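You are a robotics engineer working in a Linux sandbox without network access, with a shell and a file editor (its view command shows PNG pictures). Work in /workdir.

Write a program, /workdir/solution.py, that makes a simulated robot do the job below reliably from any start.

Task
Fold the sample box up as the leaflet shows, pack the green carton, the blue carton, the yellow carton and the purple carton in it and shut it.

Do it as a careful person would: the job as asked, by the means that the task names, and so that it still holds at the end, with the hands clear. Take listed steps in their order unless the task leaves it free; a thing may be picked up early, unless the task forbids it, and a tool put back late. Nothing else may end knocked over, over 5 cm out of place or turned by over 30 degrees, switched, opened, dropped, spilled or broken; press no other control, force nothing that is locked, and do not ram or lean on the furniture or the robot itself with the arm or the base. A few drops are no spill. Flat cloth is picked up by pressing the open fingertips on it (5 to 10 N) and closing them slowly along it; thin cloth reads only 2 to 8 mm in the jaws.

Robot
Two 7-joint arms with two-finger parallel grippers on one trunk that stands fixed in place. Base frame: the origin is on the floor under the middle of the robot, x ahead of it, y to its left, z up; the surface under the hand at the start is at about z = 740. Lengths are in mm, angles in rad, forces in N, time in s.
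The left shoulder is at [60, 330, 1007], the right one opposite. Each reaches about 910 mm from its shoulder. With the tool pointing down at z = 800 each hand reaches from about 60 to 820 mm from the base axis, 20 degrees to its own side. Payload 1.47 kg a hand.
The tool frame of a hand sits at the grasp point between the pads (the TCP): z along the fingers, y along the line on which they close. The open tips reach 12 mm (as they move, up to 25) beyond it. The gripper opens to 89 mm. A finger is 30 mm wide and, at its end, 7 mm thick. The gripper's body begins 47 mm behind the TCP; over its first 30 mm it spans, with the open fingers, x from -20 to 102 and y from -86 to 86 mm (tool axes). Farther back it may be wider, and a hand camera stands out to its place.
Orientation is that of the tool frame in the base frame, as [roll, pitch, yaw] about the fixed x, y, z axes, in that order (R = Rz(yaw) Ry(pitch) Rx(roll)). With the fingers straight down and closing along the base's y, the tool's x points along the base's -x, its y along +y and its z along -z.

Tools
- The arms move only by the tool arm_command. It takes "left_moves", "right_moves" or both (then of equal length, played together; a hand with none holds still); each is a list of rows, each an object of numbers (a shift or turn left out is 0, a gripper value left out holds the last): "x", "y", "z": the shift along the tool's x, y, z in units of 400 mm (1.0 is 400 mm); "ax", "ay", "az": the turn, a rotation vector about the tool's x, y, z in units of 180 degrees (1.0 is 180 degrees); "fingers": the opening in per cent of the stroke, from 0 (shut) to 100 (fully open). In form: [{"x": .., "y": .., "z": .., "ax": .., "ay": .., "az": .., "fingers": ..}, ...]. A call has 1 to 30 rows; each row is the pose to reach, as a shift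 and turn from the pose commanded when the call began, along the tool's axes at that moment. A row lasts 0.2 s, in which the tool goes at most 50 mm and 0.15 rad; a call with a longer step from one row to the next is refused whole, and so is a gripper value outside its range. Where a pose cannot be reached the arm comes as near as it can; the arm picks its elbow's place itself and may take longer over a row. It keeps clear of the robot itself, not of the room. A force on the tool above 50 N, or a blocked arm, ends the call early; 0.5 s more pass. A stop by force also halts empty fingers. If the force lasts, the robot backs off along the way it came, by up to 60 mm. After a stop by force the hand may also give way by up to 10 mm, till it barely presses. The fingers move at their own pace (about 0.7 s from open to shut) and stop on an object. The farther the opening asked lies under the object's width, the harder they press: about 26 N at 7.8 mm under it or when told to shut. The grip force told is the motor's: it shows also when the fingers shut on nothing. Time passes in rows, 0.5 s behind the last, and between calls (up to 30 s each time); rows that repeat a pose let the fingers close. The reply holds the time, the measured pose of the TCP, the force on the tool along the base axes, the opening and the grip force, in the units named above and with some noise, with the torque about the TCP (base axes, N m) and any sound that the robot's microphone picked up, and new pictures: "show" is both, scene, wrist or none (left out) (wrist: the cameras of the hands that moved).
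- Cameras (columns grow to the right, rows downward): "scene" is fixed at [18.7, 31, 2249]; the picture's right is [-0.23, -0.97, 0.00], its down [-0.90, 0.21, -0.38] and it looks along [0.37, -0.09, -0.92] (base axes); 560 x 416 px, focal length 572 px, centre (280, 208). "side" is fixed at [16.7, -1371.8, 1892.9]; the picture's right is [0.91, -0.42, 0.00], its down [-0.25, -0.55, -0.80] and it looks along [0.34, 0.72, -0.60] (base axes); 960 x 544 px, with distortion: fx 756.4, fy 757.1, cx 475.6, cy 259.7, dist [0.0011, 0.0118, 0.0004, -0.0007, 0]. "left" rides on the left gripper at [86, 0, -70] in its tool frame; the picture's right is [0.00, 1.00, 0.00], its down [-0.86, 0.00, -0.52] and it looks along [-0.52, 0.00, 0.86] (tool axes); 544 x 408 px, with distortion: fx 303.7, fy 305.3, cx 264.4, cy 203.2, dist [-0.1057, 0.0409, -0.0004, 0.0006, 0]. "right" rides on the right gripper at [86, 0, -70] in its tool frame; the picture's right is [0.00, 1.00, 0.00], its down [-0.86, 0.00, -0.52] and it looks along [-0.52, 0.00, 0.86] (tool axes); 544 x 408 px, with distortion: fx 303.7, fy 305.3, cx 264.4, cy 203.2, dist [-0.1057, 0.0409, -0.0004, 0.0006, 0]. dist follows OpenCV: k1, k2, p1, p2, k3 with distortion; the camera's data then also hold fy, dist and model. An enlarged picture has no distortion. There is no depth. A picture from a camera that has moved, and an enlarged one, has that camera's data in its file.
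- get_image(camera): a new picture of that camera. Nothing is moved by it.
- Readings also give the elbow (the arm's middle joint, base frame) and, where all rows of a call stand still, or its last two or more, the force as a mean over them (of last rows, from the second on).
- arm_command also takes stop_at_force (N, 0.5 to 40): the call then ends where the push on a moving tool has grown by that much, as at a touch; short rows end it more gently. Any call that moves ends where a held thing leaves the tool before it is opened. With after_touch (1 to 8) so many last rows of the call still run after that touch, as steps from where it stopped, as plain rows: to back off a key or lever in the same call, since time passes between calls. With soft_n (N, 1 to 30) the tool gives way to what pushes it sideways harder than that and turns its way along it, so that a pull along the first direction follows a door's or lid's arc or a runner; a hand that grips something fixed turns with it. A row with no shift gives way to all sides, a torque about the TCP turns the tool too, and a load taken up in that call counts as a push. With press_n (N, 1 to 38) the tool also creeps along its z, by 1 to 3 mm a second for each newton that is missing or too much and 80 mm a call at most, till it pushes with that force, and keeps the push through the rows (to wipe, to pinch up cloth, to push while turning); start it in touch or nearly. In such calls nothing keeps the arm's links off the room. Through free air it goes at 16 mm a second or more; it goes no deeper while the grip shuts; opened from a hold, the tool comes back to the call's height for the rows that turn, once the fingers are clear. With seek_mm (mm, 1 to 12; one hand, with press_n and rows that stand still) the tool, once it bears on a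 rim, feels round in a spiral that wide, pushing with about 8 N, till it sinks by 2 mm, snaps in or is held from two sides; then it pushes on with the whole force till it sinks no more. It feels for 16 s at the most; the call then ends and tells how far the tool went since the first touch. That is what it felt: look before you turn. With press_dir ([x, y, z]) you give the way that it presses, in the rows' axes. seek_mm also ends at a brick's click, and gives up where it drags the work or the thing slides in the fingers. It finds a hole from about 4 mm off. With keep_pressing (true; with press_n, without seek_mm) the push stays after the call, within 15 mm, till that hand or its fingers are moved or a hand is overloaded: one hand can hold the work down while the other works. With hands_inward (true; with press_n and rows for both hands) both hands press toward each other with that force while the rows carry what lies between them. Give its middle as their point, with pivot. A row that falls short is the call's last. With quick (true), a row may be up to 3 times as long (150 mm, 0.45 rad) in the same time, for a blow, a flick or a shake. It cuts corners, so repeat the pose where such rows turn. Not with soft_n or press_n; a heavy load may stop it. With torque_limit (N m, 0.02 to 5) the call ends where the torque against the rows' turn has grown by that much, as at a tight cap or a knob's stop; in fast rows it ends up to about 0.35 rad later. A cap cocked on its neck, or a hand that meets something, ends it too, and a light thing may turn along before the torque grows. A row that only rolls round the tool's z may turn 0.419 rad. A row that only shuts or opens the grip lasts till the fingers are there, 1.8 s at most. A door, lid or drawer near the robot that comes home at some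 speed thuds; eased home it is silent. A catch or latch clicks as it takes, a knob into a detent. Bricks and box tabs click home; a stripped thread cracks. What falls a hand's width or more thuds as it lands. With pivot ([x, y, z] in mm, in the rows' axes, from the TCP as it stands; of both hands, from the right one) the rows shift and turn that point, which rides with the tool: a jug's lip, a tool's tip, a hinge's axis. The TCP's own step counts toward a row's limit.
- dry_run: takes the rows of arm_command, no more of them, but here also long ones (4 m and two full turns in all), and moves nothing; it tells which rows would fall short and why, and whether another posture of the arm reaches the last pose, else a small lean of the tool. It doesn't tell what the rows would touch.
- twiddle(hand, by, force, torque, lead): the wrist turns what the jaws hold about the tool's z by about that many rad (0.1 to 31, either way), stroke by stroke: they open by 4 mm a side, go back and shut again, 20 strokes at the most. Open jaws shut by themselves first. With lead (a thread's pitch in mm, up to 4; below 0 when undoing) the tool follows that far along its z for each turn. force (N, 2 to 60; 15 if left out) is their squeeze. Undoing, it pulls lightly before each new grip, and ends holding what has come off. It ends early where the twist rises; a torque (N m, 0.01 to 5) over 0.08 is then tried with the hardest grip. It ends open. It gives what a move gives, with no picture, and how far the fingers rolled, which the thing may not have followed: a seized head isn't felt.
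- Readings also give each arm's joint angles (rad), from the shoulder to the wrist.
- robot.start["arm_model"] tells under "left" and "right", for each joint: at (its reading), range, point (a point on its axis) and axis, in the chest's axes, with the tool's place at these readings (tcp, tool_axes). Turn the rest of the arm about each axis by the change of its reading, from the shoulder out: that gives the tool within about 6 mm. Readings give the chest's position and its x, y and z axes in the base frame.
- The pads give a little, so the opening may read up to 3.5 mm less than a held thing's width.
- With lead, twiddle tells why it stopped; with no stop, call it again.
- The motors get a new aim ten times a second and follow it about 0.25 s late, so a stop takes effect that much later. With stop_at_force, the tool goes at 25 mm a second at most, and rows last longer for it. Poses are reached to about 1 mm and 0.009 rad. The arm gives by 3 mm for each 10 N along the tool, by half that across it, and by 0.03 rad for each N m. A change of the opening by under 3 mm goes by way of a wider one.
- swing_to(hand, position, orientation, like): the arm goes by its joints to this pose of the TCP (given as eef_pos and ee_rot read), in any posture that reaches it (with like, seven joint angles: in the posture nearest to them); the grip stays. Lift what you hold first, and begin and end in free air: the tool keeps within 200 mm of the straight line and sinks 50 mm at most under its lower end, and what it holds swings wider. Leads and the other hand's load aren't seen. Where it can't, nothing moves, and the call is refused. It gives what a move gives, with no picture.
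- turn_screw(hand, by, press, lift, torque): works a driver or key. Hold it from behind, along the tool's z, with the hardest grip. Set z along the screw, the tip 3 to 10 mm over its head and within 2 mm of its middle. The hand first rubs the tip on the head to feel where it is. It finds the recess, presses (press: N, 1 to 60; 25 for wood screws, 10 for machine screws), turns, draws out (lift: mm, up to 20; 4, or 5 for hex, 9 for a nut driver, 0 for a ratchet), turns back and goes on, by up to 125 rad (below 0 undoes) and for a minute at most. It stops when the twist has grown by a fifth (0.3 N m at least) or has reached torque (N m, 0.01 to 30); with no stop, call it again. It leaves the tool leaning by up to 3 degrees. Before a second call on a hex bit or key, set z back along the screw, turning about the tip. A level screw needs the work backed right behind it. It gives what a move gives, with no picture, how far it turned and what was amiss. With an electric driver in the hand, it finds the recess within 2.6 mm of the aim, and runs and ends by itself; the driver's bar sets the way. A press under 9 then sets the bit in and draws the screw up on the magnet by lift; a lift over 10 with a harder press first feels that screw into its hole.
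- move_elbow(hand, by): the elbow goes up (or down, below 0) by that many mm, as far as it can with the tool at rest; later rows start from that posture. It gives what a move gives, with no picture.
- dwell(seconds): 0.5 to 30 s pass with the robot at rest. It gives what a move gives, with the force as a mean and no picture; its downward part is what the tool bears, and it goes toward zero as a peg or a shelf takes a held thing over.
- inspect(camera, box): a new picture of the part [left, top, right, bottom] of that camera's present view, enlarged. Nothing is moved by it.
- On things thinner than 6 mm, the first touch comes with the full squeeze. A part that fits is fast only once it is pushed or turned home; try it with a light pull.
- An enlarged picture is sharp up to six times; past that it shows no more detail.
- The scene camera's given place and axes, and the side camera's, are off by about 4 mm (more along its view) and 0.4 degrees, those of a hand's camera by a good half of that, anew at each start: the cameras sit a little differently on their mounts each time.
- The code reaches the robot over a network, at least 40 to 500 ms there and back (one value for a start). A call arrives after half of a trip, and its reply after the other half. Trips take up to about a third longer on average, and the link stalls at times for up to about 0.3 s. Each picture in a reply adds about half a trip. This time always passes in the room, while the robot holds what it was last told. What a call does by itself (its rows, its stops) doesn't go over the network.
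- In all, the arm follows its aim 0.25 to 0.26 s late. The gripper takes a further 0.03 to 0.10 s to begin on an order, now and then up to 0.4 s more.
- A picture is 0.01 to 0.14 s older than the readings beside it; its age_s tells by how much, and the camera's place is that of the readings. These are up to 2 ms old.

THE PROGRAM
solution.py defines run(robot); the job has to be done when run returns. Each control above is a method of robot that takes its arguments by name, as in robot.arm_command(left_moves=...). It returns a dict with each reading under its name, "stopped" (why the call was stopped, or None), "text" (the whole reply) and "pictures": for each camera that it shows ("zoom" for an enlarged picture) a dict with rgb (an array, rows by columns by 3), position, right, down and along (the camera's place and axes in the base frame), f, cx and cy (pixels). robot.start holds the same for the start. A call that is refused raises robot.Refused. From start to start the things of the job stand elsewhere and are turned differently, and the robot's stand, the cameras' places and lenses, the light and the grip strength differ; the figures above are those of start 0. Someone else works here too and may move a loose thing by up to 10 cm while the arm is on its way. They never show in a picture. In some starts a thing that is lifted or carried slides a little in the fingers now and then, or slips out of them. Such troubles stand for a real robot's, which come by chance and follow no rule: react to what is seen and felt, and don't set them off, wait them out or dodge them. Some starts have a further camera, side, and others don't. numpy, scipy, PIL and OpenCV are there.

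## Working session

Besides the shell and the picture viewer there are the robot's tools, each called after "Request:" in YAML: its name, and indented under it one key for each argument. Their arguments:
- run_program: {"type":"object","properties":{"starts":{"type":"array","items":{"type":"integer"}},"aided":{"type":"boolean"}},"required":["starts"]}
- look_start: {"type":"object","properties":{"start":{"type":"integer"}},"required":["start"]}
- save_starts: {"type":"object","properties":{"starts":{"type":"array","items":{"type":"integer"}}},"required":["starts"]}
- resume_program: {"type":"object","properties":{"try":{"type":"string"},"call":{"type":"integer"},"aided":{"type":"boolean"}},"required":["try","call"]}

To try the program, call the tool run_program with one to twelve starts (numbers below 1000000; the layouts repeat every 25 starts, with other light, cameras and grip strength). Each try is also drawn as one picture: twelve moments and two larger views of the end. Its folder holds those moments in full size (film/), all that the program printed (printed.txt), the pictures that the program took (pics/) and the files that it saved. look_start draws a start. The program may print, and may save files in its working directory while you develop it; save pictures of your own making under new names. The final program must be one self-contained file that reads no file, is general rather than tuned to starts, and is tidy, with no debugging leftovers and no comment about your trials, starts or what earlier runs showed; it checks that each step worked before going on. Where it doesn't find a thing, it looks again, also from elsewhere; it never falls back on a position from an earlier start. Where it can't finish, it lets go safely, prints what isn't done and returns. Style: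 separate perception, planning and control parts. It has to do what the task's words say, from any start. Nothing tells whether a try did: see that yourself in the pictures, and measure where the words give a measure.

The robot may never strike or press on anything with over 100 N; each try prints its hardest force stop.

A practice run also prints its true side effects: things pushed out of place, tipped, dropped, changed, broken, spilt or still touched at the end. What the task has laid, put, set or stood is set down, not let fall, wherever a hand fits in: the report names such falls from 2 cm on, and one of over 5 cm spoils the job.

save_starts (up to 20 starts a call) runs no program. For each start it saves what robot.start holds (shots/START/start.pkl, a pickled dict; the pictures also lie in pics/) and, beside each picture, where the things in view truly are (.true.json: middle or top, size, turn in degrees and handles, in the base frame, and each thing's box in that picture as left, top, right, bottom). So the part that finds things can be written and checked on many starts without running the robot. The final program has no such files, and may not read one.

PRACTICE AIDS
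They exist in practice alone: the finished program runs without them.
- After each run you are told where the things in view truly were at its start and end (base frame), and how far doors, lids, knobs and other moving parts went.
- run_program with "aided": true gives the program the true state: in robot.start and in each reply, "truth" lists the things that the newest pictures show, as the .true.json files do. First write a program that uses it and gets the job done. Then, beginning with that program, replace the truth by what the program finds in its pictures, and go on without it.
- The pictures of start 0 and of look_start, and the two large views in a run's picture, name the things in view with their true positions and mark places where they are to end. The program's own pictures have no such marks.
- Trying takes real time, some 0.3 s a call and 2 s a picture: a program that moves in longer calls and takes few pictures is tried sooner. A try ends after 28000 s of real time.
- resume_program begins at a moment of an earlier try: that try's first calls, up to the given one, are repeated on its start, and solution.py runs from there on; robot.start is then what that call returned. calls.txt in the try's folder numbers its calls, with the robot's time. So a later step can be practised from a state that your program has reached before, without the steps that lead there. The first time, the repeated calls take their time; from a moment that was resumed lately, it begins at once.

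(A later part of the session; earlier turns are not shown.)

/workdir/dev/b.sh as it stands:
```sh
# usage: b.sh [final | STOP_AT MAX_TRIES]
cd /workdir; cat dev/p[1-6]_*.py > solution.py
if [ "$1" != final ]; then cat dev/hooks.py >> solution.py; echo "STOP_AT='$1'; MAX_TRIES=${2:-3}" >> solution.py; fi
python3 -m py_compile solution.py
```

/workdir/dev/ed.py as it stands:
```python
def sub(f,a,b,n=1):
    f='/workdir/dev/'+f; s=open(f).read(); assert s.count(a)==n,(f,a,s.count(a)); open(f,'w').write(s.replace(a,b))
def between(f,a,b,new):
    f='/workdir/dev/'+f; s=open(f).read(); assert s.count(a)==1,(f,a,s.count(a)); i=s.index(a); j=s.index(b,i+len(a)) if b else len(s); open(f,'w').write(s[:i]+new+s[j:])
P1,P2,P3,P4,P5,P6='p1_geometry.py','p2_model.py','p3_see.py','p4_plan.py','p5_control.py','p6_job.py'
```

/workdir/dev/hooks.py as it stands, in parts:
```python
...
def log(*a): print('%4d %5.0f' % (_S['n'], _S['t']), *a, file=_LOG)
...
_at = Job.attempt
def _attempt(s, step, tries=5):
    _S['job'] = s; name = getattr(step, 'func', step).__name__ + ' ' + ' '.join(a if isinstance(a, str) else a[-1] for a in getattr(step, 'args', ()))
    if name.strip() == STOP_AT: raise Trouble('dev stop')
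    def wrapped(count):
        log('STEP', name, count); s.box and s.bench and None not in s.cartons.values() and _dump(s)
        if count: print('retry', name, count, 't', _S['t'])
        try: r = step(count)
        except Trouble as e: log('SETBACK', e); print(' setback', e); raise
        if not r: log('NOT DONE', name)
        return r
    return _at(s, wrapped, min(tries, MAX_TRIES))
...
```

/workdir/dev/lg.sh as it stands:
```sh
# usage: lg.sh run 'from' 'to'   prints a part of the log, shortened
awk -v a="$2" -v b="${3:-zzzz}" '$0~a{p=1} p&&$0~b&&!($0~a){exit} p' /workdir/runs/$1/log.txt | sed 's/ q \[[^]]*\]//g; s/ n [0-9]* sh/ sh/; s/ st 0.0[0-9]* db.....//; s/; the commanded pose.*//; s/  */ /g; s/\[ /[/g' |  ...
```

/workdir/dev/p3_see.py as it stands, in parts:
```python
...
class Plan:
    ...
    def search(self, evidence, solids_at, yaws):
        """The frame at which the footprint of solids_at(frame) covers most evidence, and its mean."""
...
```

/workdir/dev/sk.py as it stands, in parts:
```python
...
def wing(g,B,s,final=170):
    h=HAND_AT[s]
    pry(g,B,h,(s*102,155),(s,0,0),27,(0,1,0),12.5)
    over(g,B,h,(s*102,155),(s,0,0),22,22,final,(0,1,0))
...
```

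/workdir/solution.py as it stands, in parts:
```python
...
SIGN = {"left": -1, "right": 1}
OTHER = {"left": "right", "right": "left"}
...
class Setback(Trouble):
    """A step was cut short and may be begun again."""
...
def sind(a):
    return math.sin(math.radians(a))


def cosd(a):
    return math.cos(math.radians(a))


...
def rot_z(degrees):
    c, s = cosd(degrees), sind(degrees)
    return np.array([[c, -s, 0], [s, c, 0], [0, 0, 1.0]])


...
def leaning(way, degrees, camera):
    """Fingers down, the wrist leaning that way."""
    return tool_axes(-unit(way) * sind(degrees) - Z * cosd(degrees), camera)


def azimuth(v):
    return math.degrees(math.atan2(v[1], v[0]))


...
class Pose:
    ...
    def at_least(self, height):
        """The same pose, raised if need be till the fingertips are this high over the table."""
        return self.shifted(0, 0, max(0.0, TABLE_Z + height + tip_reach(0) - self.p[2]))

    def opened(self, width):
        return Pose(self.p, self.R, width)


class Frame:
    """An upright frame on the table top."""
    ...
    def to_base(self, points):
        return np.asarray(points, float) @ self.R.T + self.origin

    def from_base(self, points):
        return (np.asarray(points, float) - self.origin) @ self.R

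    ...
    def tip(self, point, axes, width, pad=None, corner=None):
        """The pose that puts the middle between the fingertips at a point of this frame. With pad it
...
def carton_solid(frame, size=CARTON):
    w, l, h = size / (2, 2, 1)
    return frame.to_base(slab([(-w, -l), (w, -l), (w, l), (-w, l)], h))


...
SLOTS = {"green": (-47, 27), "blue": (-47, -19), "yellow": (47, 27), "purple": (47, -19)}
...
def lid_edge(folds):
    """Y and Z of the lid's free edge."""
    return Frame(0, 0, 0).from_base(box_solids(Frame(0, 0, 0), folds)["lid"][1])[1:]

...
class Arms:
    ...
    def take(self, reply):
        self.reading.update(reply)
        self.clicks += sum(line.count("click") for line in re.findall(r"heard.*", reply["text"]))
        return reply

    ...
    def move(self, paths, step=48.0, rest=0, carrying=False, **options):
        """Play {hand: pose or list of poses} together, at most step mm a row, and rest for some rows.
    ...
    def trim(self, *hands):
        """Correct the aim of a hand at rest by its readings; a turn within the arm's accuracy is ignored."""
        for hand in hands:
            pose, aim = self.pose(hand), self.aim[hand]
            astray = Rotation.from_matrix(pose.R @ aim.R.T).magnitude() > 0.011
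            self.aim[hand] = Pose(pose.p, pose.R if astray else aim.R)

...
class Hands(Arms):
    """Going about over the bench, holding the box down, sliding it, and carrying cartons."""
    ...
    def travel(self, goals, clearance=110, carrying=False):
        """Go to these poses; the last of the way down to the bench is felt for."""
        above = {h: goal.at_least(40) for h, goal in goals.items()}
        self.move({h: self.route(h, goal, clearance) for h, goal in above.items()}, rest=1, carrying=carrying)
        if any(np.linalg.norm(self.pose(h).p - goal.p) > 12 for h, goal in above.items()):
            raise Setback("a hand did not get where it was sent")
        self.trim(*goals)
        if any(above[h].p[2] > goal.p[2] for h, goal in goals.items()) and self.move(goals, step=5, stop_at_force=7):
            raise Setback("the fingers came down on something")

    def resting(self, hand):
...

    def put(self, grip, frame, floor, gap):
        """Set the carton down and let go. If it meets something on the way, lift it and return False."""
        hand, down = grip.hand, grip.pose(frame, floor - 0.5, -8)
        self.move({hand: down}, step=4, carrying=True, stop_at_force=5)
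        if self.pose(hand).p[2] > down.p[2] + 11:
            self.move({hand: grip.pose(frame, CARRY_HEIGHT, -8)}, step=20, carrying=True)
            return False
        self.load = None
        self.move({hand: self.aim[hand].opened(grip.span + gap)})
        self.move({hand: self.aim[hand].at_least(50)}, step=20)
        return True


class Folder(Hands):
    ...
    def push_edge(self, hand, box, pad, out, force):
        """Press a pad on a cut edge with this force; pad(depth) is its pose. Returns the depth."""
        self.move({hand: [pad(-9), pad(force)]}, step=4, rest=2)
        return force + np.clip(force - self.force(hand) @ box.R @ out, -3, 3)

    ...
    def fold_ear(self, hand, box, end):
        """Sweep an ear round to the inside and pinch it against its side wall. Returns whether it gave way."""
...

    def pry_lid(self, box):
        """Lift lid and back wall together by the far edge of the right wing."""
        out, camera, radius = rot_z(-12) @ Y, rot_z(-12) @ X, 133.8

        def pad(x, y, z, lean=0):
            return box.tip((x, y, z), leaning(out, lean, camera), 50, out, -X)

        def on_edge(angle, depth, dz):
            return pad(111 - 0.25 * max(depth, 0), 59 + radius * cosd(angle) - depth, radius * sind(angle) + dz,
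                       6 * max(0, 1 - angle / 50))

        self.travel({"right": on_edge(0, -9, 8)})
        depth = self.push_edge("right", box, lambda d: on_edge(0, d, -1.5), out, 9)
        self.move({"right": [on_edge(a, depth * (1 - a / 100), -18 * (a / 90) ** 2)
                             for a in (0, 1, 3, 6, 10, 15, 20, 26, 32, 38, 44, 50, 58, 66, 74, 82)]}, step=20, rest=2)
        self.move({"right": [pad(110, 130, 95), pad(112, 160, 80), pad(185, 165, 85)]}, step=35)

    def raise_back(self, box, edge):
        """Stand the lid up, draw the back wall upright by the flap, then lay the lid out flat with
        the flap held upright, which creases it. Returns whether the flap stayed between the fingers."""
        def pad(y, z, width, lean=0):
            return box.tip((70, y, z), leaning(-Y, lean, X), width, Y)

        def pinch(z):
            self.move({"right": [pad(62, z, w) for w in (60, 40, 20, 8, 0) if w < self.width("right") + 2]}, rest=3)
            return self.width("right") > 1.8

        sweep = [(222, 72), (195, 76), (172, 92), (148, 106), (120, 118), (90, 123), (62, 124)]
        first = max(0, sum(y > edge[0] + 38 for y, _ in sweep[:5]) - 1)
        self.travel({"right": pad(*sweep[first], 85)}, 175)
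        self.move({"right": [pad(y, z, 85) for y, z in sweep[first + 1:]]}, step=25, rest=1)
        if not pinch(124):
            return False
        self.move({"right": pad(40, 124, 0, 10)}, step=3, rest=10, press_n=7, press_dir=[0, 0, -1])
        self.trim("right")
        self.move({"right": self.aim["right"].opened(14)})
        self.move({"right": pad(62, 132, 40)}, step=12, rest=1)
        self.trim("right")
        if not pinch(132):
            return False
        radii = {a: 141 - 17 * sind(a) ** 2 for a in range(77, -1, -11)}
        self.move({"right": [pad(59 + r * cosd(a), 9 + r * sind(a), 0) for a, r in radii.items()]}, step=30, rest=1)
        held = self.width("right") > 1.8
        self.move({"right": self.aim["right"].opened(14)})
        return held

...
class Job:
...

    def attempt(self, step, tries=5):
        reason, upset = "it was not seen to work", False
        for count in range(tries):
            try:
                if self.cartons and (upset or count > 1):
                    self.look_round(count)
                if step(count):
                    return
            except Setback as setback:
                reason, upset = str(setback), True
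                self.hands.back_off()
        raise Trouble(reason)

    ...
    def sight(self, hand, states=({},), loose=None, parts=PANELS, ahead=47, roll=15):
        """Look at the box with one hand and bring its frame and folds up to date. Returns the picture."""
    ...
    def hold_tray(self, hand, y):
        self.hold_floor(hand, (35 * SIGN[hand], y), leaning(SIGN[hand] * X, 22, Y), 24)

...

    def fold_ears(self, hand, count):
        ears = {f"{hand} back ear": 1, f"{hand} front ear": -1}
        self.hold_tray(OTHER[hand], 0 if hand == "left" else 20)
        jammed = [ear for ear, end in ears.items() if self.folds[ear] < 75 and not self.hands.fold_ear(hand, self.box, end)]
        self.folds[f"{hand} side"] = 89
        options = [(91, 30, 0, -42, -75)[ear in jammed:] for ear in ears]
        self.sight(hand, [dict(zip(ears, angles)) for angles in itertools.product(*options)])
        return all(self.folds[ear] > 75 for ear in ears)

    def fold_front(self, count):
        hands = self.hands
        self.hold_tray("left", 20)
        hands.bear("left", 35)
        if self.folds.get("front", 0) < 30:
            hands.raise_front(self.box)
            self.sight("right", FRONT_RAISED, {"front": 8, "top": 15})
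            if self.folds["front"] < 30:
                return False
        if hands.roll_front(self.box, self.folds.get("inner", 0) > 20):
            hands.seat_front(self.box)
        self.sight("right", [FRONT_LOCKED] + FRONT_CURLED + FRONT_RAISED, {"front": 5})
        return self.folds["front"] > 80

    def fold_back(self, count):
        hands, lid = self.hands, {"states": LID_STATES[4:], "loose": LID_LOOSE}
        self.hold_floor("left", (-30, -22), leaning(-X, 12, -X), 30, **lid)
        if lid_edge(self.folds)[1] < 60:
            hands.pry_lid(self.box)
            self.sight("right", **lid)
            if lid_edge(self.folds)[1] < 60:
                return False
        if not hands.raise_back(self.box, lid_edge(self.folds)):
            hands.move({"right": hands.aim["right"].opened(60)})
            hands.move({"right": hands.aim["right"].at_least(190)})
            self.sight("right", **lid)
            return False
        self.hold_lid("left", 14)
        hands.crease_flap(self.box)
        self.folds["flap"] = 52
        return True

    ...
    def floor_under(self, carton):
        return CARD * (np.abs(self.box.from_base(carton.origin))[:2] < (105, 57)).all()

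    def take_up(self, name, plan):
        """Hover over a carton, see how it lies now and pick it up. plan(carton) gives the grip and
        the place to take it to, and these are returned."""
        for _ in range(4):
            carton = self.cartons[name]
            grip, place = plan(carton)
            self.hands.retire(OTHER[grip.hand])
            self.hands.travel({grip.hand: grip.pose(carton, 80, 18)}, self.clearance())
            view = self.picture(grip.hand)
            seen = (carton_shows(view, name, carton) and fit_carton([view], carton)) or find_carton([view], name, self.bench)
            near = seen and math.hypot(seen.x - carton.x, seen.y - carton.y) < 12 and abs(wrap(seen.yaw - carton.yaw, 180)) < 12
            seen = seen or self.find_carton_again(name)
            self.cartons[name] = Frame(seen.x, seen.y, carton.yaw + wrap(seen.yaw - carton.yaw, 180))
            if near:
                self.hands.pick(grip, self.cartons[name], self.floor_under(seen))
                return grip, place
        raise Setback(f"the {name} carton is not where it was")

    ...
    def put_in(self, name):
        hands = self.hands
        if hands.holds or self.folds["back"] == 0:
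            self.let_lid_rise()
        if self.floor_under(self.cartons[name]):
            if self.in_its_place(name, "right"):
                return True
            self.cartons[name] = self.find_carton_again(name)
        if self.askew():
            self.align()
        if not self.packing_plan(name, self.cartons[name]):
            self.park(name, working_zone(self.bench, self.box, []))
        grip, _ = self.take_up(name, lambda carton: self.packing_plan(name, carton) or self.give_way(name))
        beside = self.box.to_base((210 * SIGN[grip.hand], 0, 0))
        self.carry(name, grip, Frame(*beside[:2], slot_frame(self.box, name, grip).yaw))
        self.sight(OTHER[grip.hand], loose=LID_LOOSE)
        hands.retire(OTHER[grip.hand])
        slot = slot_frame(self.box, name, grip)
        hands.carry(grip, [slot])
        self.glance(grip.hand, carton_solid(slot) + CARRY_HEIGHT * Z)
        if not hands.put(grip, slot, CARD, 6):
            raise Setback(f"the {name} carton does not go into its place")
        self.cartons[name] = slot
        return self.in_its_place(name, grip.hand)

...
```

```bash
cd /workdir; for r in 27 35; do grep -B7 -A12 'not between the hands' runs/057_start$r/log.txt | sed 's/ q \[[^]]*\]//g; s/  */ /g; s/\[ /[/g' | cut -c1-200; echo; done; W=170 sh dev/lg.sh 057_start17 'STEP fold_back  0' 'STEP fold_flap' | grep -v FIND
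```

```text
 31 71 . sight/retire R tip [85.4 330.6 187.9] F [-0.4 0.2 0.3] w 88.3 g 0
 32 74 . sight/travel L tip [21.6 -28.3 245.5] F [0.2 -0.4 0.1] w 88.4 g 0
 33 74 SEE ok at 503 18 -168.0 moved [2.1 4.7 0.3] err [-4.6 -3.1 0.1] n 131 sh 0.53 st 0.001 db 0.14 
 34 78 . align/retire L tip [-45.6 -305.6 188.2] F [-0.8 -1.2 0.4] w 88.4 g 0
 35 81 . slide/travel L tip [3.4 -123.6 39.6] F [-0.2 1.3 0.1] w 39.5 g 0 R tip [-1.3 219.8 39.8] F [0.4 0.4 -0.1] w 39.6 g 0
 36 83 . slide/travel L tip [-2.7 -126.1 10.3] F [-0.4 0.2 0.1] w 39.5 g 0 R tip [1.4 223.1 11.7] F [0.1 -0.2 -0.9] w 39.6 g 0
 37 86 . align/slide L tip [-2.9 -107.6 2.8] F [0.3 -3.8 1. ] w 40.4 g 2 R tip [1.1 205. 5.4] F [1.7 1.7 3.7] w 40.1 g 1
 37 86 SETBACK the box is not between the hands
 38 88 . back_off L tip [-2.3 -106.6 4.3] F [-0.8 0.5 0.6] w 52.5 g 0 (r F [1.7 1.5 3.9])
 39 90 . back_off L tip [-2.7 -106.4 93. ] F [-0.3 -0.3 0.3] w 52.5 g 0 (r F [0.6 1.6 3.7])
 40 92 . back_off R tip [1.4 204.5 6.2] F [-0. -0.5 0.5] w 51.8 g 0
 41 94 . back_off R tip [1.9 203.4 93.7] F [-1. 0.2 0.4] w 51.8 g 0
 42 97 . back_off/retire L tip [-52.9 -308. 186.5] F [-0.1 -0.7 0.3] w 88.4 g 0 R tip [90.3 336.5 188.8] F [0.2 -0. 0.3] w 88.8 g 0
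 43 100 . survey/travel L tip [46.7 -167.1 413. ] F [-0.2 0.5 -0.6] w 88.4 g 0 R tip [126. 168.4 416.6] F [-0.3 0.2 0.5] w 88.8 g 0
 46 104 . survey/travel L tip [-65.1 -139.5 398. ] F [-0.4 0.8 -0.5] w 88.4 g 0 R tip [1.1 191.5 395.5] F [0.5 0.8 0.6] w 88.8 g 0
 48 104 FIND purple ('436 -399 16', array([-1.1, 0.8, 0.9]), (750.0, 0))
 48 104 FIND yellow ('613 -260 -3', array([0.1, -1.5, -2.8]), (750.0, 0))
 48 104 FIND blue ('451 253 118', array([0.8, -0.2, 2.3]), (750.0, 0))
 48 104 FIND green ('348 240 -0', array([1.3, 0.7, -0.4]), (750.0, 0))
 48 104 SEE ok at 501 10 -168.2 moved [1.4 1.6 -0.2] err [-0.6 1. -0.3] n 466 sh 0.71 st 0.007 db 0.18 

 30 72 . park/put R tip [223.1 34.6 61.3] F [0.1 0.7 -0.1] w 88.3 g 0
 31 76 . sight/travel R tip [48.8 -18.7 243.8] F [0.4 -0.8 0. ] w 88.3 g 0
 32 76 SEE ok at 543 -49 -73.5 moved [-1.7 -2.6 0.1] err [1.1 -2.8 0.3] n 104 sh 0.50 st 0.001 db 0.23 
 33 79 . align/retire R tip [256.6 -133.5 189.2] F [-0.4 0. 0.2] w 88.3 g 0
 34 82 . slide/travel L tip [-135.8 31.6 39.2] F [-0.7 0.4 -0.1] w 39.4 g 0 R tip [135.1 31.1 40.6] F [-0.2 -0.3 0.1] w 39.5 g 0
 35 85 . slide/travel L tip [-130.8 29. 11.6] F [-0.3 0.3 -0.2] w 39.4 g 0 R tip [133.1 30.4 10.1] F [0.2 0.1 -0.3] w 39.5 g 0
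 36 88 . align/slide L tip [-113. 29.8 5.2] F [-2.6 0.7 5.2] w 39.9 g 2 R tip [119.6 30.4 2.8] F [6.8 -0. 3.6] w 41.1 g 4
 36 88 SETBACK the box is not between the hands
 37 89 . back_off L tip [-111.5 28.3 6.1] F [-1.2 -0.7 3.2] w 52.7 g 1 (r F [4.3 0.5 4.2])
 38 92 . back_off L tip [-112.5 28.8 93.4] F [0.1 0.4 -0.1] w 51.9 g 0 (r F [2.4 -1. 5.2])
 39 94 . back_off R tip [115.2 30.1 4.3] F [-1.2 -0.2 1.1] w 52.9 g 0
 40 96 . back_off R tip [114.3 29.3 91.3] F [0.4 -1.1 -0.1] w 52.9 g 0
 41 99 . back_off/retire L tip [-374.7 52. 189.2] F [0. 0.7 0.3] w 88.9 g 0 R tip [250.5 -133.8 188.7] F [-0.3 0.5 -0.4] w 89.1 g 0
 42 102 . survey/travel L tip [-239.8 -58.9 415.3] F [-0.1 -0.2 -0.2] w 88.9 g 0 R tip [81.5 -154.1 413.3] F [-0.1 0.3 -0.2] w 89.1 g 0
 45 106 . survey/travel L tip [-212.4 59.4 399. ] F [0.1 -0. -0.2] w 88.9 g 0 R tip [114.5 -38.7 397.7] F [0.6 -0.2 -0.3] w 89.1 g 0
 47 106 FIND purple ('643 -251 89', array([1.7, -0.9, -1.3]), (750.0, 0))
 47 106 FIND yellow ('533 -319 83', array([0.2, -1.6, 1.2]), (750.0, 0))
 47 106 FIND blue ('580 324 61', array([1.3, 0.7, 0.5]), (750.0, 0))
 47 106 FIND green ('562 236 90', array([1.6, 6.5, 0.2]), (750.0, 0))
 47 106 SEE ok at 543 -40 -73.5 moved [-0.9 -0.4 -0.1] err [-0.8 0.1 0.1] n 425 sh 0.78 st 0.000 db 0.16 

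 179 414 STEP fold_back 0
 180 417 . hold_floor/retire (l F [-0.5 1.1 31.6]) R tip [309.8 72.5 189.8] F [-1.1 0.2 0.1] w 88.8 g 0
 181 419 . hold/release L tip [-33.7 17.3 14.7] F [-0.5 -0.1 -0.2] w 0.2 g 21
 182 423 . hold/travel L tip [-29. -22.7 39.9] F [0.6 -0. -0.2] w 0.2 g 21
 183 425 . hold/travel L tip [-30.5 -21.8 16.4] F [-0.6 0.7 -0.4] w 0.2 g 21
 184 427 . hold_floor/hold L tip [-30.1 -21.4 5.4] F [-4. -3.2 26.5] w 0.2 g 22
 185 428 . hold/bear L tip [-30.1 -21.4 5.4] F [-5.5 -4.8 31.3] w 0.2 g 23
 186 431 . sight/travel (l F [-5.2 -4.8 30.8]) R tip [65.9 23.5 248.5] F [0.3 0.1 -0.1] w 88.8 g 0
 187 431 SEE ok at 410 -21 -89.9 moved [-1.3 0.2 -0. ] err [-0.4 0.5 -0.4] sh 0.94 iw=86/90 bw=0/0 lid=-1/?
 188 436 . pry_lid/travel (l F [-4.7 -4.2 30.3]) R tip [120.5 174. 40.3] F [0.3 0.1 -0.2] w 49.6 g 0
 189 438 . pry_lid/travel (l F [-3.9 -4. 29. ]) R tip [120. 173.8 9.5] F [0.9 -0. -1.1] w 50.0 g 0
 190 441 . pry_lid/push_edge (l F [-3.8 -3.1 29.5]) R tip [120.1 163.3 2.9] F [1.9 8.2 0.8] w 51.4 g 4
 191 445 . fold_back/pry_lid (l F [-3.8 -5.2 29.8]) R tip [118.3 47.2 117.8] F [-0. -0.3 0.1] w 50.0 g 0
 192 447 . fold_back/pry_lid (l F [-3.2 -4.3 29.2]) R tip [194.6 137.1 85.4] F [-0.1 0.2 -0.6] w 50.0 g 0
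 193 451 . sight/travel (l F [-2.8 -4.9 29. ]) R tip [65.4 21.3 245.5] F [0.3 -0.1 0.1] w 88.7 g 0
 194 451 SEE ok at 409 -22 -90.9 moved [-1.3 -1.1 -1. ] err [-1.1 0.2 -0.4] sh 0.94 iw=86/90 bw=10/9 lid=20/?
 195 456 . raise_back/travel (l F [-1.9 -4.2 27.4]) R tip [70.3 181.2 71.6] F [-0.2 0.5 0.5] w 84.9 g 0
 196 459 . fold_back/raise_back (l F [-1.7 -2.7 28.1]) R tip [68.9 18.2 124.6] F [-0.3 0.2 0.2] w 84.9 g 0
 197 462 . raise_back/pinch (l F [-1.8 -3. 27.9]) R tip [69.4 61.2 125.5] F [-0. 0.4 -0.7] w 0.0 g 21
 198 463 . wrapped/fold_back (l F [-2. -2.8 29.3]) R tip [69.6 61. 128.7] F [-0.4 -0.4 0.4] w 60.3 g 0
 199 464 . wrapped/fold_back (l F [-2.7 -2.9 29.4]) R tip [71.2 61.7 194.5] F [-0.8 -0.9 0.6] w 60.3 g 0
 200 468 . sight/travel (l F [-1.6 -1.8 28.1]) R tip [66.2 22.5 247.3] F [0.1 -0.5 0.3] w 88.6 g 0
 201 468 SEE ok at 410 -23 -91.1 moved [0.7 -0.8 -0.2] err [-0.8 0.1 -0.2] sh 0.94 iw=86/90 bw=10/9 lid=20/?
 201 468 NOT DONE fold_back 
 201 468 STEP fold_back 1
 202 473 . pry_lid/travel (l F [-1.1 -2.8 27.9]) R tip [118.9 174.1 41.4] F [0.6 1.1 0.3] w 49.9 g 0
 203 475 . pry_lid/travel (l F [0.1 -1.9 27.3]) R tip [122.1 176. 11.9] F [-0.4 1.2 0.4] w 49.9 g 0
 204 478 . pry_lid/push_edge (l F [-1. -2.7 28.5]) R tip [121.5 162.7 3.1] F [0.5 6.8 2.1] w 50.9 g 4
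 205 479 . fold_back/pry_lid (l F [-0.4 -1.6 3.6]) R tip [122.3 160.5 3.5] F [-0.3 -0.1 0.2] w 50.0 g 0
 205 479 ! stopped in row 3 (right hand): the held thing left the tool
 206 480 . fold_back/pry_lid L tip [-29.2 -19.4 5.4] F [-5.2 -1.9 32.9] w 0.2 g 22
 207 484 . fold_back/pry_lid (l F [-4.8 -1.7 32. ]) R tip [119.4 47.6 118.5] F [-0.5 0.3 -0.6] w 50.0 g 0
 208 486 . fold_back/pry_lid (l F [-4. -2.4 34. ]) R tip [194.4 136.9 85.7] F [-0.6 0.1 0. ] w 50.0 g 0
 209 490 . sight/travel (l F [-3.5 -2.4 33. ]) R tip [66.2 23.3 245.9] F [0.7 0.2 -1.3] w 89.0 g 0
 210 490 SEE ok at 407 -23 -92.2 moved [-2.5 -0.4 -1.1] err [-0.8 -0. -0.3] sh 0.94 iw=86/90 bw=9/7 lid=14/?
 210 490 NOT DONE fold_back 
 211 492 . retire/release L tip [-30.5 -19.7 16.2] F [1.1 -0.9 -0.5] w 0.2 g 21
 212 496 . look_round/retire L tip [-354.6 64. 188.2] F [0.5 0.4 -0.3] w 88.8 g 0 R tip [304.1 90.9 189.2] F [-1.4 -1.5 -0.7] w 89.0 g 0
 213 497 . look_round/retire L tip [-354.9 64.1 188.2] F [-0.4 0.1 0.7] w 88.8 g 0
 214 499 . retire/swing swing_to L tip [-356.5 65.2 189.2] F [0. -0.7 0.3] w 88.8 g 0
 215 502 . survey/travel L tip [-282.1 -55.7 413.4] F [0.1 0.9 -0.3] w 88.8 g 0 R tip [241.3 -36.4 414.4] F [0.2 0.2 -0.3] w 89.0 g 0
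 218 505 . survey/travel L tip [-304.7 71.9 408. ] F [-0.2 -0. 0.4] w 88.8 g 0 R tip [253.6 93.7 408.9] F [-0.9 0.9 -0.3] w 89.0 g 0
 220 505 STEP fold_back 2
 221 509 . hold_floor/retire R tip [303.6 91.2 188.3] F [-0.8 -0. 0. ] w 89.0 g 0
 222 513 . hold/travel L tip [-30.8 -21.8 41.5] F [-0. 0.3 1. ] w 0.0 g 22
 223 515 . hold/travel L tip [-28.8 -23.5 15.8] F [1.1 -0.1 -0.4] w 0.0 g 23
 224 517 . hold_floor/hold L tip [-28.8 -22.5 5.6] F [-3.2 -4.7 26.1] w 0.0 g 22
 225 519 . hold/bear L tip [-28.8 -22.4 5.5] F [-2.7 -4.9 29.9] w 0.0 g 22
 226 521 . sight/travel (l F [-3.1 -5.1 30.4]) R tip [64.8 25.2 246.8] F [-0.3 -0.7 0.4] w 89.0 g 0
 227 521 SEE ok at 407 -23 -92.2 moved [-0.1 0.3 -0.1] err [-0.8 0.1 -0.3] sh 0.93 iw=86/90 bw=8/7 lid=15/?
 228 526 . pry_lid/travel (l F [-3. -4.3 30. ]) R tip [119.8 175.1 40.9] F [0.4 -0.6 0.5] w 50.0 g 0
 229 528 . pry_lid/travel (l F [-3.7 -3.2 29.8]) R tip [120.1 174.3 12.6] F [-0.7 -1.6 0.3] w 50.0 g 0
 230 531 . pry_lid/push_edge (l F [-2.7 -4.4 30.5]) R tip [121.4 161.7 4.4] F [2.2 7.4 0.2] w 51.5 g 5
 231 535 . fold_back/pry_lid (l F [-1.9 -3.6 29.8]) R tip [120.2 47.7 117.3] F [0. 2. 1.6] w 50.6 g 1
 232 537 . fold_back/pry_lid (l F [-2.7 -5.4 30.5]) R tip [194.8 138.3 86.5] F [-0.1 -0.4 -0.6] w 50.1 g 0
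 233 541 . sight/travel (l F [-2.4 -3.7 29.1]) R tip [65.8 26.4 248.3] F [0.3 0.2 0.2] w 88.7 g 0
 234 541 SEE ok at 407 -24 -93.2 moved [-0.6 -1. -1. ] err [-1. 0. -0.3] sh 0.94 iw=86/90 bw=12/11 lid=26/?
 235 546 . raise_back/travel (l F [-2.7 -3.4 29.7]) R tip [71.4 180.6 70.1] F [0. -0.7 -0.3] w 84.8 g 0
 236 550 . fold_back/raise_back (l F [-1.9 -3.1 29.1]) R tip [70. 19.3 125.3] F [-0.2 0.9 0. ] w 85.2 g 1
 237 552 . raise_back/pinch (l F [-2. -3. 29.1]) R tip [70.7 61.8 125.4] F [1.1 2.1 1.3] w 2.6 g 25
 238 556 . fold_back/raise_back (l F [-2. -2.6 28.6]) R tip [71.1 37.9 137.2] F [1. 2. -4.7] w 2.6 g 26
 239 558 . fold_back/raise_back (l F [-1.8 -2.1 28.4]) R tip [71. 38.5 136.4] F [0.6 0. 0.7] w 14.0 g 0
 240 560 . fold_back/raise_back (l F [-1.1 -2.1 28.5]) R tip [68.3 41.2 135.2] F [-0.6 0.6 -0.5] w 39.9 g 0
 241 562 . raise_back/pinch (l F [-1.4 -3.1 28.8]) R tip [71.1 63. 132.2] F [1.8 2.1 3.2] w 3.1 g 25
 242 564 . fold_back/raise_back (l F [-1.1 -3.1 29. ]) R tip [71.1 202.3 7.2] F [-1.3 0. 1.8] w 3.1 g 25
 243 565 . fold_back/raise_back (l F [-0.8 -2.8 28.2]) R tip [72. 204.1 7.4] F [-1.3 3.8 1.1] w 14.1 g 1
 244 567 . hold/release L tip [-29.5 -23.6 17.2] F [-0.6 0.3 -0.3] w 0.0 g 23
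 245 569 . hold/travel L tip [-49.4 137.5 40.6] F [-0.7 0.3 -0.3] w 0.0 g 22
 246 571 . hold/travel L tip [-53.5 135.7 15.8] F [0.9 0.1 -0.2] w 0.0 g 23
 247 573 . hold_lid/hold L tip [-53.3 136.3 5.7] F [-1.7 -1. 11.5] w 0.0 g 22
 248 574 . hold/bear L tip [-53.3 136.3 5.7] F [-0.5 -1.7 12.2] w 0.0 g 22
 249 576 . fold_back/crease_flap (l F [-2.2 -1.4 11.6]) R tip [36.2 182.8 21.5] F [1.4 4. 0.5] w 45.8 g 2
 250 578 . fold_back/crease_flap (l F [-1.8 -2. 13. ]) R tip [36.1 171.5 24.8] F [1.9 5.3 2.8] w 46.2 g 3
 251 580 . fold_back/crease_flap (l F [-2.4 -0.7 11.9]) R tip [36.4 192.4 66.5] F [-1.6 -0.3 0.5] w 45.2 g 0
```

```bash
cd /workdir; for r in runs/057*; do echo "== $r"; grep -h -E 'SETBACK|NOT DONE' $r/log.txt | cut -c1-130; done;  W=170 sh dev/lg.sh 057_start17 'STEP pack green 0' 'STEP pack blue' | grep -v -E 'retire|survey|back_off' | cut -c1-150
```

```text
== runs/057_start17
 201   468 NOT DONE fold_back 
 210   490 NOT DONE fold_back 
 298   702 SETBACK stopped in row 7 (left hand): the held thing left the tool; the commanded pose is now the measured one
 316   730 SETBACK the carton is not in the fingers
 335   763 SETBACK stopped in row 15 (left hand): the held thing left the tool; the commanded pose is now the measured one
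 388   860 SETBACK stopped in row 3 (right hand): the held thing left the tool; the commanded pose is now the measured one
== runs/057_start22
== runs/057_start25
 245   587 SETBACK the carton is not in the fingers
== runs/057_start26
== runs/057_start27
  37    86 SETBACK the box is not between the hands
 122   315 NOT DONE fold_side left
 131   349 NOT DONE fold_side left
 158   425 SETBACK stopped in row 3 (right hand): the force on the tool passed its limit at 50 N (the readings are from after the 
 251   660 NOT DONE fold_back 
== runs/057_start29
 245   561 SETBACK stopped in row 11 (left hand): the held thing left the tool; the commanded pose is now the measured one
 263   587 SETBACK the carton is not in the fingers
== runs/057_start31
== runs/057_start32
== runs/057_start33
  15    37 SETBACK the carton is not in the fingers
 244   645 SETBACK stopped in row 13 (left hand): the held thing left the tool; the commanded pose is now the measured one
== runs/057_start35
  36    88 SETBACK the box is not between the hands
 181   469 NOT DONE fold_back 
 188   491 NOT DONE fold_back 
== runs/057_start36
  64   152 NOT DONE fold_side left
 150   356 NOT DONE fold_back 
 233   550 SETBACK the carton is not in the fingers
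== runs/057_start44
  14    33 SETBACK the carton is not in the fingers
 180   452 NOT DONE fold_back 
 280 662 STEP pack green 0
 285 675 . sight/travel R tip [66.9 29.3 247.2] F [-0.6 0.5 -0.6] w 88.6 g 0
 286 675 SEE ok at 398 -23 -94.3 moved [-1.1 1.1 -0.2] err [-0.9 0.4 -0.1] sh 0.87 iw=86/90 bw=7/10 lid=15/13 rw=96/101
 288 683 . take_up/travel L tip [-257.3 15.2 95.1] F [-0.2 0.2 -0.1] w 88.8 g 0
 289 683 SHOWS green True ('432 234 91', array([1.8, 0.5, 0.6]), (750.0, 0))
 289 683 PICK green left 70.0 ('432 234 91', array([2. , 0.6, 0.5]), (750.0, 0))
 290 685 . pick/travel L tip [-257.4 13.1 52.3] F [0.5 -0.6 -0.3] w 88.8 g 0
 291 687 . pick/travel L tip [-259.7 14.6 13.5] F [0.3 0.6 0.1] w 88.8 g 0
 292 689 . _pick/pick L tip [-259.6 14.6 7.4] F [-0.7 -0.9 -0.2] w 69.9 g 28
 293 690 . _pick/pick L tip [-259.7 13.5 51.3] F [-0.2 -0.5 -1.1] w 69.9 g 27
 294 694 . carry/travel L tip [-210.5 0.1 52.3] F [-0.6 1. -1.2] w 69.9 g 28
 295 697 . sight/travel R tip [68.8 33.8 246.6] F [0.1 -0.3 -0.3] w 88.6 g 0
 296 697 SEE ok at 399 -23 -94.3 moved [0. -0.4 0. ] err [-0.5 0.5 -0.1] sh 0.88 iw=86/90 bw=6/10 lid=16/?
 298 702 . carry/travel L tip [-48. 25.5 49.3] F [-1. 0.9 0.5] w 62.4 g 0
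 298 702 ! stopped in row 7 (left hand): the held thing left the tool
 298 702 SETBACK stopped in row 7 (left hand): the held thing left the tool
 309 714 FIND yellow ('631 -327 89', array([1.5, 0.3, -0.5]), (750.0, 0))
 309 714 FIND green ('418 130 175', array([-0.5, -0.9, -0.7]), (750.0, 0))
 309 714 FIND blue ('610 188 90', array([0.1, 0. , 0.4]), (750.0, 0))
 309 714 FIND purple ('699 49 1', array([0.9, -0.5, 0.5]), (750.0, 0))
 309 714 STEP pack green 1
 311 723 . take_up/travel L tip [-156.3 8.8 87.9] F [-0.6 0.7 0.7] w 58.0 g 0
 312 723 SHOWS green True ('418 130 175', array([-0.5, -0.9, -0.7]), (750.0, 0))
 312 723 PICK green left 40.0 ('418 130 176', array([-0.3, -0.6, 0.3]), (750.0, 0))
 313 725 . pick/travel L tip [-155.1 7. 41.9] F [0.3 0.2 0.1] w 58.0 g 0
 314 727 . pick/travel L tip [-154.4 7.1 10.2] F [-0.3 -0.3 -0.3] w 58.0 g 0
 315 729 . _pick/pick L tip [-154.4 7. 7.7] F [0.1 -0.4 0.6] w 39.8 g 28
 316 730 . _pick/pick L tip [-154.7 6.9 51.7] F [-0.2 -0. 0.2] w 29.1 g 0
 316 730 SETBACK the carton is not in the fingers
 327 744 FIND yellow ('631 -328 91', array([0.6, -0.6, 1.3]), (750.0, 0))
 327 744 FIND green ('421 133 175', array([0.6, -1.9, 0.5]), (750.0, 0))
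 327 744 FIND blue ('610 189 90', array([-0.3, 0.7, -0.1]), (750.0, 0))
 327 744 FIND purple ('699 49 181', array([0.9, -0.5, 0.6]), (750.0, 0))
 327 744 STEP pack green 2
 329 752 . take_up/travel L tip [-157.1 9.8 87.3] F [-0.2 -0.5 -1.2] w 57.9 g 0
 330 752 SHOWS green True ('421 133 175', array([0.6, -1.9, 0.5]), (750.0, 0))
 330 752 PICK green left 40.0 ('420 134 174', array([0.2, -0.7, 0.3]), (750.0, 0))
 331 754 . pick/travel L tip [-160.1 9.2 42.1] F [-0.6 1.1 -0.6] w 57.9 g 0
 332 756 . pick/travel L tip [-157.4 10.2 10.6] F [0.3 0.4 0.4] w 57.9 g 0
 333 758 . _pick/pick L tip [-157.4 10.2 8.4] F [0.4 0.9 0.1] w 40.2 g 27
 334 760 . _pick/pick L tip [-156.4 9.5 53.5] F [0. 0.7 -1.7] w 40.2 g 28
 335 763 . carry/travel L tip [-242.7 3.2 52.9] F [-0.1 -0.7 -0.2] w 32.3 g 0
 335 763 ! stopped in row 15 (left hand): the held thing left the tool
 335 763 SETBACK stopped in row 15 (left hand): the held thing left the tool
 346 776 FIND yellow ('631 -327 89', array([1.2, 0.3, -0.7]), (750.0, 0))
 346 776 FIND green ('420 195 63', array([0.6, -0.4, -0.4]), (750.0, 0))
 346 776 FIND blue ('610 188 90', array([0.1, 0.3, 0.4]), (750.0, 0))
 346 776 FIND purple ('699 49 1', array([1. , -0.6, 0.9]), (750.0, 0))
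 346 776 STEP pack green 3
 348 784 . take_up/travel L tip [-216.3 2.7 95.8] F [-0.2 -0.3 -0.3] w 88.8 g 0
 349 784 SHOWS green True ('420 195 63', array([0.6, -0.4, -0.4]), (750.0, 0))
 349 784 PICK green left 70.0 ('419 195 63', array([0.4, 0. , 0.2]), (750.0, 0))
 350 786 . pick/travel L tip [-219.4 4.4 52.6] F [0.3 0.2 -0.4] w 88.8 g 0
 351 789 . pick/travel L tip [-218.3 4.1 13.3] F [0.3 -0.3 0.2] w 88.8 g 0
 352 791 . _pick/pick L tip [-218.2 4.6 6.9] F [0.6 0.4 -0.5] w 70.0 g 27
 353 792 . _pick/pick L tip [-219.2 4.3 52.2] F [-0. 0.1 -1.5] w 70.0 g 28
 354 795 . carry/travel L tip [-210.1 0.1 51.2] F [-0.4 0.4 -0.6] w 70.0 g 28
 355 798 . sight/travel R tip [69.2 32.1 246.7] F [-0.2 -0.7 -0.3] w 88.6 g 0
 356 798 SEE ok at 398 -23 -94.3 moved [-0. -0.1 0. ] err [-0.4 0.4 -0. ] sh 0.89 iw=86/90 bw=6/10 lid=16/?
 358 804 . carry/travel L tip [-45.6 26.2 51.3] F [-0.7 0. -1.4] w 70.0 g 28
 359 804 GLANCE mat 405 card 125013 ratio 0.003
 360 807 . put_in/put L tip [-47.5 27.7 10.1] F [-0.8 0.2 -0.8] w 70.0 g 28
 361 808 . put_in/put L tip [-47.5 27.8 12.2] F [0.5 0.3 0. ] w 76.4 g 0
 362 809 . put_in/put L tip [-49. 27.2 58.7] F [-0.9 0.2 0. ] w 76.4 g 0
 363 812 . sight/travel L tip [-35.3 4.5 255.1] F [0.4 0.6 -0.1] w 88.8 g 0
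 364 812 SEE ok at 399 -24 -94.0 moved [0.2 -0.8 0.3] err [0.1 0.7 0.3] sh 0.87 iw=86/90 bw=8/10 lid=11/13 rw=96/101
 364 812 SHOWS green True ('429 21 -4', array([-2.1, -0.9, 0. ]), (753.0, 0))
```

```bash
cd /workdir; cat > /tmp/a.py <<'E'
import re,glob
for r in sorted(glob.glob('/workdir/runs/04[5-9]*')+glob.glob('/workdir/runs/05*')):
    try: L=open(r+'/log.txt').read().split('\n')
    except: continue
    name=None
    for i,l in enumerate(L):
        if 'PICK' in l: name=l.split('PICK')[1].split()[0]; pk=l.split('PICK')[1].split()[:3]
        if 'SETBACK' in l and ('not in the fingers' in l or 'left the tool' in l):
            prev=[x for x in L[:i] if ' tip ' in x][-1]
            nxt=[x for x in L[i:] if re.search('(FIND|SHOWS) %s'%name,x)][:1]
            print(r[-11:],pk,re.sub(r' +',' ',prev)[:75],'| row',re.findall(r'row (\d+)',l),'|',re.sub(r' +',' ',nxt[0])[10:] if nxt else '')
E
python3 /tmp/a.py
```

```text
/046_start3 ['purple', 'right', '70.0']  241 551 . carry/travel R tip [215.9 26.1 49.5] F [-0.1 -0.9 -1.4] w 61.3 q | row ['8'] | HOWS purple False ('642 -292 11', array([ 35.7, -10.2, 1.8]), (750.0, 0))
/046_start3 ['purple', 'right', '70.0']  252 565 . _pick/pick R tip [257.6 205.5 6.5] F [0.3 0. 0.6] w 62.2 q [0.8  | row [] | HOWS purple False ('605 -282 9', array([-72.1, 67.6, -0. ]), (750.0, 0))
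048_start12 ['green', 'left', '70.0']  194 464 . _pick/pick L tip [-319. 80.2 51.3] F [-0.2 -0.2 -0.6] w 61.0 q [ | row [] | HOWS green True ('563 298 41', array([ 0.9, 1.5, -0.1]), (750.0, 0))
048_start14 ['green', 'left', '70.0']  227 551 . _pick/pick L tip [-325.2 91.3 50.1] F [-0.2 -0.5 -1. ] w 61.1 q  | row [] | HOWS green True ('470 299 91', array([-2.4, -5.1, 7.8]), (750.0, 0))
048_start17 ['green', 'left', '70.0']  14 29 . _pick/pick L tip [ -92.9 -250.1 5.1] F [-0.4 0.5 -0.1] w 61.8 q [  | row [] | WS green False ('440 208 157', array([-51.9, -12.4, 0.3]), (750.0, 0))
048_start17 ['yellow', 'right', '70.0']  290 683 . carry/travel R tip [241.8 91.6 49.8] F [-1.3 0.4 -0.4] w 62.4 q  | row ['10'] | HOWS yellow False ('629 -325 90', array([ 75.2, -25.3, 35.1]), (750.0, 0))
/048_start2 ['purple', 'right', '70.0']  260 642 . _pick/pick R tip [378.4 79.4 5.5] F [ 0.2 0. -1.3] w 62.2 q [ 0. | row [] | HOWS purple False ('437 -402 15', array([51.2, 19.4, 0.3]), (750.0, 0))
048_start22 ['green', 'left', '70.0']  223 523 . _pick/pick L tip [-352.4 -32. 5.1] F [-0.1 0.2 -0.5] w 61.9 q [- | row [] | HOWS green False ('367 329 0', array([-42.7, -60.8, 0.3]), (750.0, 0))
049_start15 ['blue', 'left', '70.0']  15 29 . _pick/pick L tip [ -90.9 -229.8 50.8] F [0.1 0.6 0.8] w 62.2 q [0. | row ['3'] | WS blue True ('503 129 175', array([10.7, -2.4, -5.7]), (750.0, 0))
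049_start15 ['blue', 'left', '70.0']  236 549 . _pick/pick L tip [-244.4 -3.8 4.4] F [ 0.9 -0.1 0.5] w 62.0 q [0 | row [] | HOWS blue False ('490 229 90', array([-17.3, 95.8, -0.5]), (750.0, 0))
049_start17 ['yellow', 'right', '70.0']  282 665 . carry/travel R tip [47. 28.3 50.9] F [ 0.5 0.3 -0.6] w 61.8 q [0 | row ['7'] | HOWS yellow False ('630 -328 90', array([ 224.8, -164.2, -86.7]), (750.0, 0))
053_start14 ['yellow', 'right', '70.0']  25 50 . _pick/pick R tip [ -5.3 -190.4 4.9] F [-0.9 -0.2 0. ] w 62.1 q [ 0 | row [] | WS yellow False ('552 -180 102', array([15. , 87.6, 0.2]), (750.0, 0))
053_start14 ['purple', 'right', '70.0']  49 97 . carry/travel R tip [-195.5 -223.9 49.5] F [-0.4 0.5 0.1] w 61.8 q  | row ['10'] | 
/055_start9 ['blue', 'left', '70.0']  14 29 . _pick/pick L tip [-249.6 123.8 6. ] F [0.1 0.4 0.3] w 61.9 g 0 q [ | row [] | WS blue False ('301 86 61', array([-29.9, -70.8, -0.4]), (750.0, 0))
056_start49 ['blue', 'left', '70.0']  221 566 . _pick/pick L tip [-316.2 262. 4.1] F [-0.1 -0.5 -0.1] w 61.9 g 0 | row [] | HOWS blue False ('751 290 90', array([99.5, -9.8, 0.4]), (750.0, 0))
057_start17 ['green', 'left', '70.0']  298 702 . carry/travel L tip [-48. 25.5 49.3] F [-1. 0.9 0.5] w 62.4 g 0 q | row ['7'] | IND green ('418 130 175', array([-0.5, -0.9, -0.7]), (750.0, 0))
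057_start17 ['green', 'left', '40.0']  316 730 . _pick/pick L tip [-154.7 6.9 51.7] F [-0.2 -0. 0.2] w 29.1 g 0 q | row [] | IND green ('421 133 175', array([ 0.6, -1.9, 0.5]), (750.0, 0))
057_start17 ['green', 'left', '40.0']  335 763 . carry/travel L tip [-242.7 3.2 52.9] F [-0.1 -0.7 -0.2] w 32.3 g | row ['15'] | IND green ('420 195 63', array([ 0.6, -0.4, -0.4]), (750.0, 0))
057_start17 ['yellow', 'right', '70.0']  388 860 . _pick/pick R tip [285.1 251.5 51.7] F [-0.1 0.5 0. ] w 62.0 g 0  | row ['3'] | IND yellow ('630 -332 92', array([ 1.2, 0.1, -0.1]), (750.0, 0))
057_start25 ['yellow', 'right', '70.0']  245 587 . _pick/pick R tip [309.6 -24.8 5.8] F [-0.3 -0. -0.7] w 62.0 g 0  | row [] | IND yellow ('422 -398 160', array([0.6, 0.8, 0. ]), (750.0, 0))
057_start29 ['green', 'left', '70.0']  245 561 . carry/travel L tip [-221.2 -9.5 50.9] F [ 0. -0.1 0.4] w 62.2 g  | row ['11'] | IND green ('351 217 57', array([-2.2, 0.7, -0.5]), (750.0, 0))
057_start29 ['green', 'left', '70.0']  263 587 . _pick/pick L tip [-232. -22.9 50. ] F [-0.3 -0. 0.2] w 60.4 g 0  | row [] | IND green ('351 217 58', array([-2. , 0.2, -0.8]), (750.0, 0))
057_start33 ['yellow', 'right', '70.0']  15 37 . _pick/pick R tip [ 191.7 -161.5 49.7] F [-0.4 -0.4 0. ] w 59.8 g 0 | row [] | D yellow ('349 -161 175', array([-2.4, -1.2, -0.8]), (750.0, 0))
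057_start33 ['green', 'left', '70.0']  244 645 . carry/travel L tip [-236.7 -2.8 49.8] F [-0.9 -0.1 1.3] w 61.2 g | row ['13'] | IND green ('407 284 44', array([0.2, 0.7, 0. ]), (750.0, 0))
057_start36 ['blue', 'left', '70.0']  233 550 . _pick/pick L tip [-330.6 82.3 49.6] F [0.2 0.4 0.1] w 59.4 g 0 q | row [] | IND blue ('498 310 173', array([ 0.3, -0.2, 0.6]), (750.0, 0))
057_start44 ['yellow', 'right', '70.0']  14 33 . _pick/pick R tip [ 46. 271.7 3.8] F [-0. -0.5 -0.5] w 61.9 g 0 q [ | row [] | D yellow ('515 -260 106', array([-1.4, 0.6, -0.4]), (750.0, 0))
```

```bash
cd /workdir; cat > /tmp/e.py <<'E'
exec(open('/workdir/dev/ed.py').read())
sub(P5,'''        if any(above[h].p[2] > goal.p[2] for h, goal in goals.items()) and self.move(goals, step=5, stop_at_force=7):
            raise Setback("the fingers came down on something")
''','''        if any(above[h].p[2] > goal.p[2] for h, goal in goals.items()):
            if self.move(goals, step=5, stop_at_force=7):
                raise Setback("the fingers came down on something")
            self.trim(*goals)
''')
between(P5,'    def pry_lid(self, box):','    def raise_back(','''    def pry_lid(self, box, edge):
        """Lift lid and back wall together by the far edge of the right wing. Where that edge is off the
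        bench already, the pad goes some way below it."""
        out, camera, radius = rot_z(-12) @ Y, rot_z(-12) @ X, 133.8

        def pad(x, y, z, lean=0):
            return box.tip((x, y, z), leaning(out, lean, camera), 50, out, -X)

        def on_edge(angle, depth, dz):
            return pad(111 - 0.25 * max(depth, 0), 59 + radius * cosd(angle) - depth, radius * sind(angle) + dz,
                       6 * max(0, 1 - angle / 50))

        first = azimuth(edge - (59, 0))
        if first < 8:
            self.travel({"right": on_edge(0, -9, 8)})
            first, below, depth = 0, 0, self.push_edge("right", box, lambda d: on_edge(0, d, -1.5), out, 9)
        else:
            below, depth = 12, 9
            self.travel({"right": on_edge(first, -12, -below)})
        arc = [first] + [a for a in (1, 3, 6, 10, 15, 20, 26, 32, 38, 44, 50, 58, 66, 74, 82) if a > first]
        self.move({"right": [on_edge(a, depth * (1 - a / 100), -max(below, 18 * (a / 90) ** 2)) for a in arc]},
                  step=20, rest=2)
        self.move({"right": [pad(110, 130, 95), pad(112, 160, 80), pad(185, 165, 85)]}, step=35)

''')
sub(P6,'''        if lid_edge(self.folds)[1] < 60:
            hands.pry_lid(self.box)
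            self.sight("right", **lid)
            if lid_edge(self.folds)[1] < 60:
''','''        if lid_edge(self.folds)[1] < 65:
            hands.pry_lid(self.box, lid_edge(self.folds))
            self.sight("right", **lid)
            if lid_edge(self.folds)[1] < 65:
''')
between(P6,'    def fold_ears(self, hand, count):','    def fold_front(','''    def fold_ears(self, hand, count):
        def look(options):
            self.sight(hand, [dict(zip(ears, angles)) for angles in itertools.product(*options)])

        ears, angles = {f"{hand} back ear": 1, f"{hand} front ear": -1}, (91, 30, 0, -42, -75)
        self.hold_tray(OTHER[hand], 0 if hand == "left" else 20)
        if count:
            look((self.folds[ear], *angles) for ear in ears)
        jammed = [ear for ear, end in ears.items() if self.folds[ear] < 75 and not self.hands.fold_ear(hand, self.box, end)]
        self.folds[f"{hand} side"] = 89
        look(angles[ear in jammed:] for ear in ears)
        return all(self.folds[ear] > 75 for ear in ears)

''')
sub(P6,'def attempt(self, step, tries=5):','def attempt(self, step, tries=8):')
sub('hooks.py','def _attempt(s, step, tries=5):','def _attempt(s, step, tries=8):')
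sub(P5,'''    def put(self, grip, frame, floor, gap):''','''    def push_off(self, box, carton):
        """Nudge a carton that leans on a side wall, over that wall's top, till it lies flat."""
        x, y, _ = box.from_base(carton.origin)
        hand = "left" if x < 0 else "right"
        way = (60, 124) if abs(x) > 106.5 else (160, 88)
        start, end = (box.tip((SIGN[hand] * w, y, 41), leaning(X, 0, Y), 0) for w in way)
        self.travel({hand: start})
        self.move({hand: end}, step=5, stop_at_force=6)
        self.move({hand: self.aim[hand].at_least(90)}, step=20)

    def put(self, grip, frame, floor, gap):''')
sub(P6,'''    def take_up(self, name, plan):''','''    def on_side_wall(self, carton):
        x, y, _ = np.abs(self.box.from_base(carton_solid(carton))).T
        return x.min() < 102 and x.max() > 111 and y.min() < 56

    def take_up(self, name, plan):''')
sub(P6,'''        if self.floor_under(self.cartons[name]):
            if self.in''','''        if self.on_side_wall(self.cartons[name]):
            hands.push_off(self.box, self.cartons[name])
            raise Setback(f"the {name} carton fell on a wall")
        if self.floor_under(self.cartons[name]):
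            if self.in''')
E
python3 /tmp/e.py; sh dev/b.sh '' 8; cat > dev/x_drop.py <<'E'

_carry0=Hands.carry
_DROPS={0:(125,112,100,85),1:(100,85,135,112),2:(112,135,70,100),3:(85,100,112,125)}
def _carry(self,grip,frames):
    j=_S['job']; name=[n for n in SLOTS if n not in j.packed][0]
    if j.folds.get('flap') and len(frames)==1 and abs(j.box.from_base(frames[0].origin)[0])<60 and ('d'+name) not in _S:
        _S['d'+name]=1; k=_S.setdefault('k',int(abs(self.robot.start['right_eef_pos'][0]*10))%4)
        x=_DROPS[k][list(SLOTS).index(name)]; s=np.sign(SLOTS[name][0])
        f=Frame(*j.box.to_base((s*x,SLOTS[name][1]*(210-x)/163,0))[:2],frames[0].yaw)
        _carry0(self,grip,[f]); log('DROP',name,s*x)
        self.move({grip.hand:self.aim[grip.hand].opened(88)}); self.load=None
        self.move({grip.hand:self.aim[grip.hand].at_least(120)})
        self.take(self.robot.get_image(camera=grip.hand)); t=_S['truth'][name+' carton']; log('LANDED',j.box.from_base(t['centre']),t['yaw'],t['tilt'])
        raise Setback('forced drop')
    return _carry0(self,grip,frames)
Hands.carry=_carry
E
cat dev/x_drop.py >> solution.py; python3 -m py_compile solution.py
```

```text
(no output)
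```

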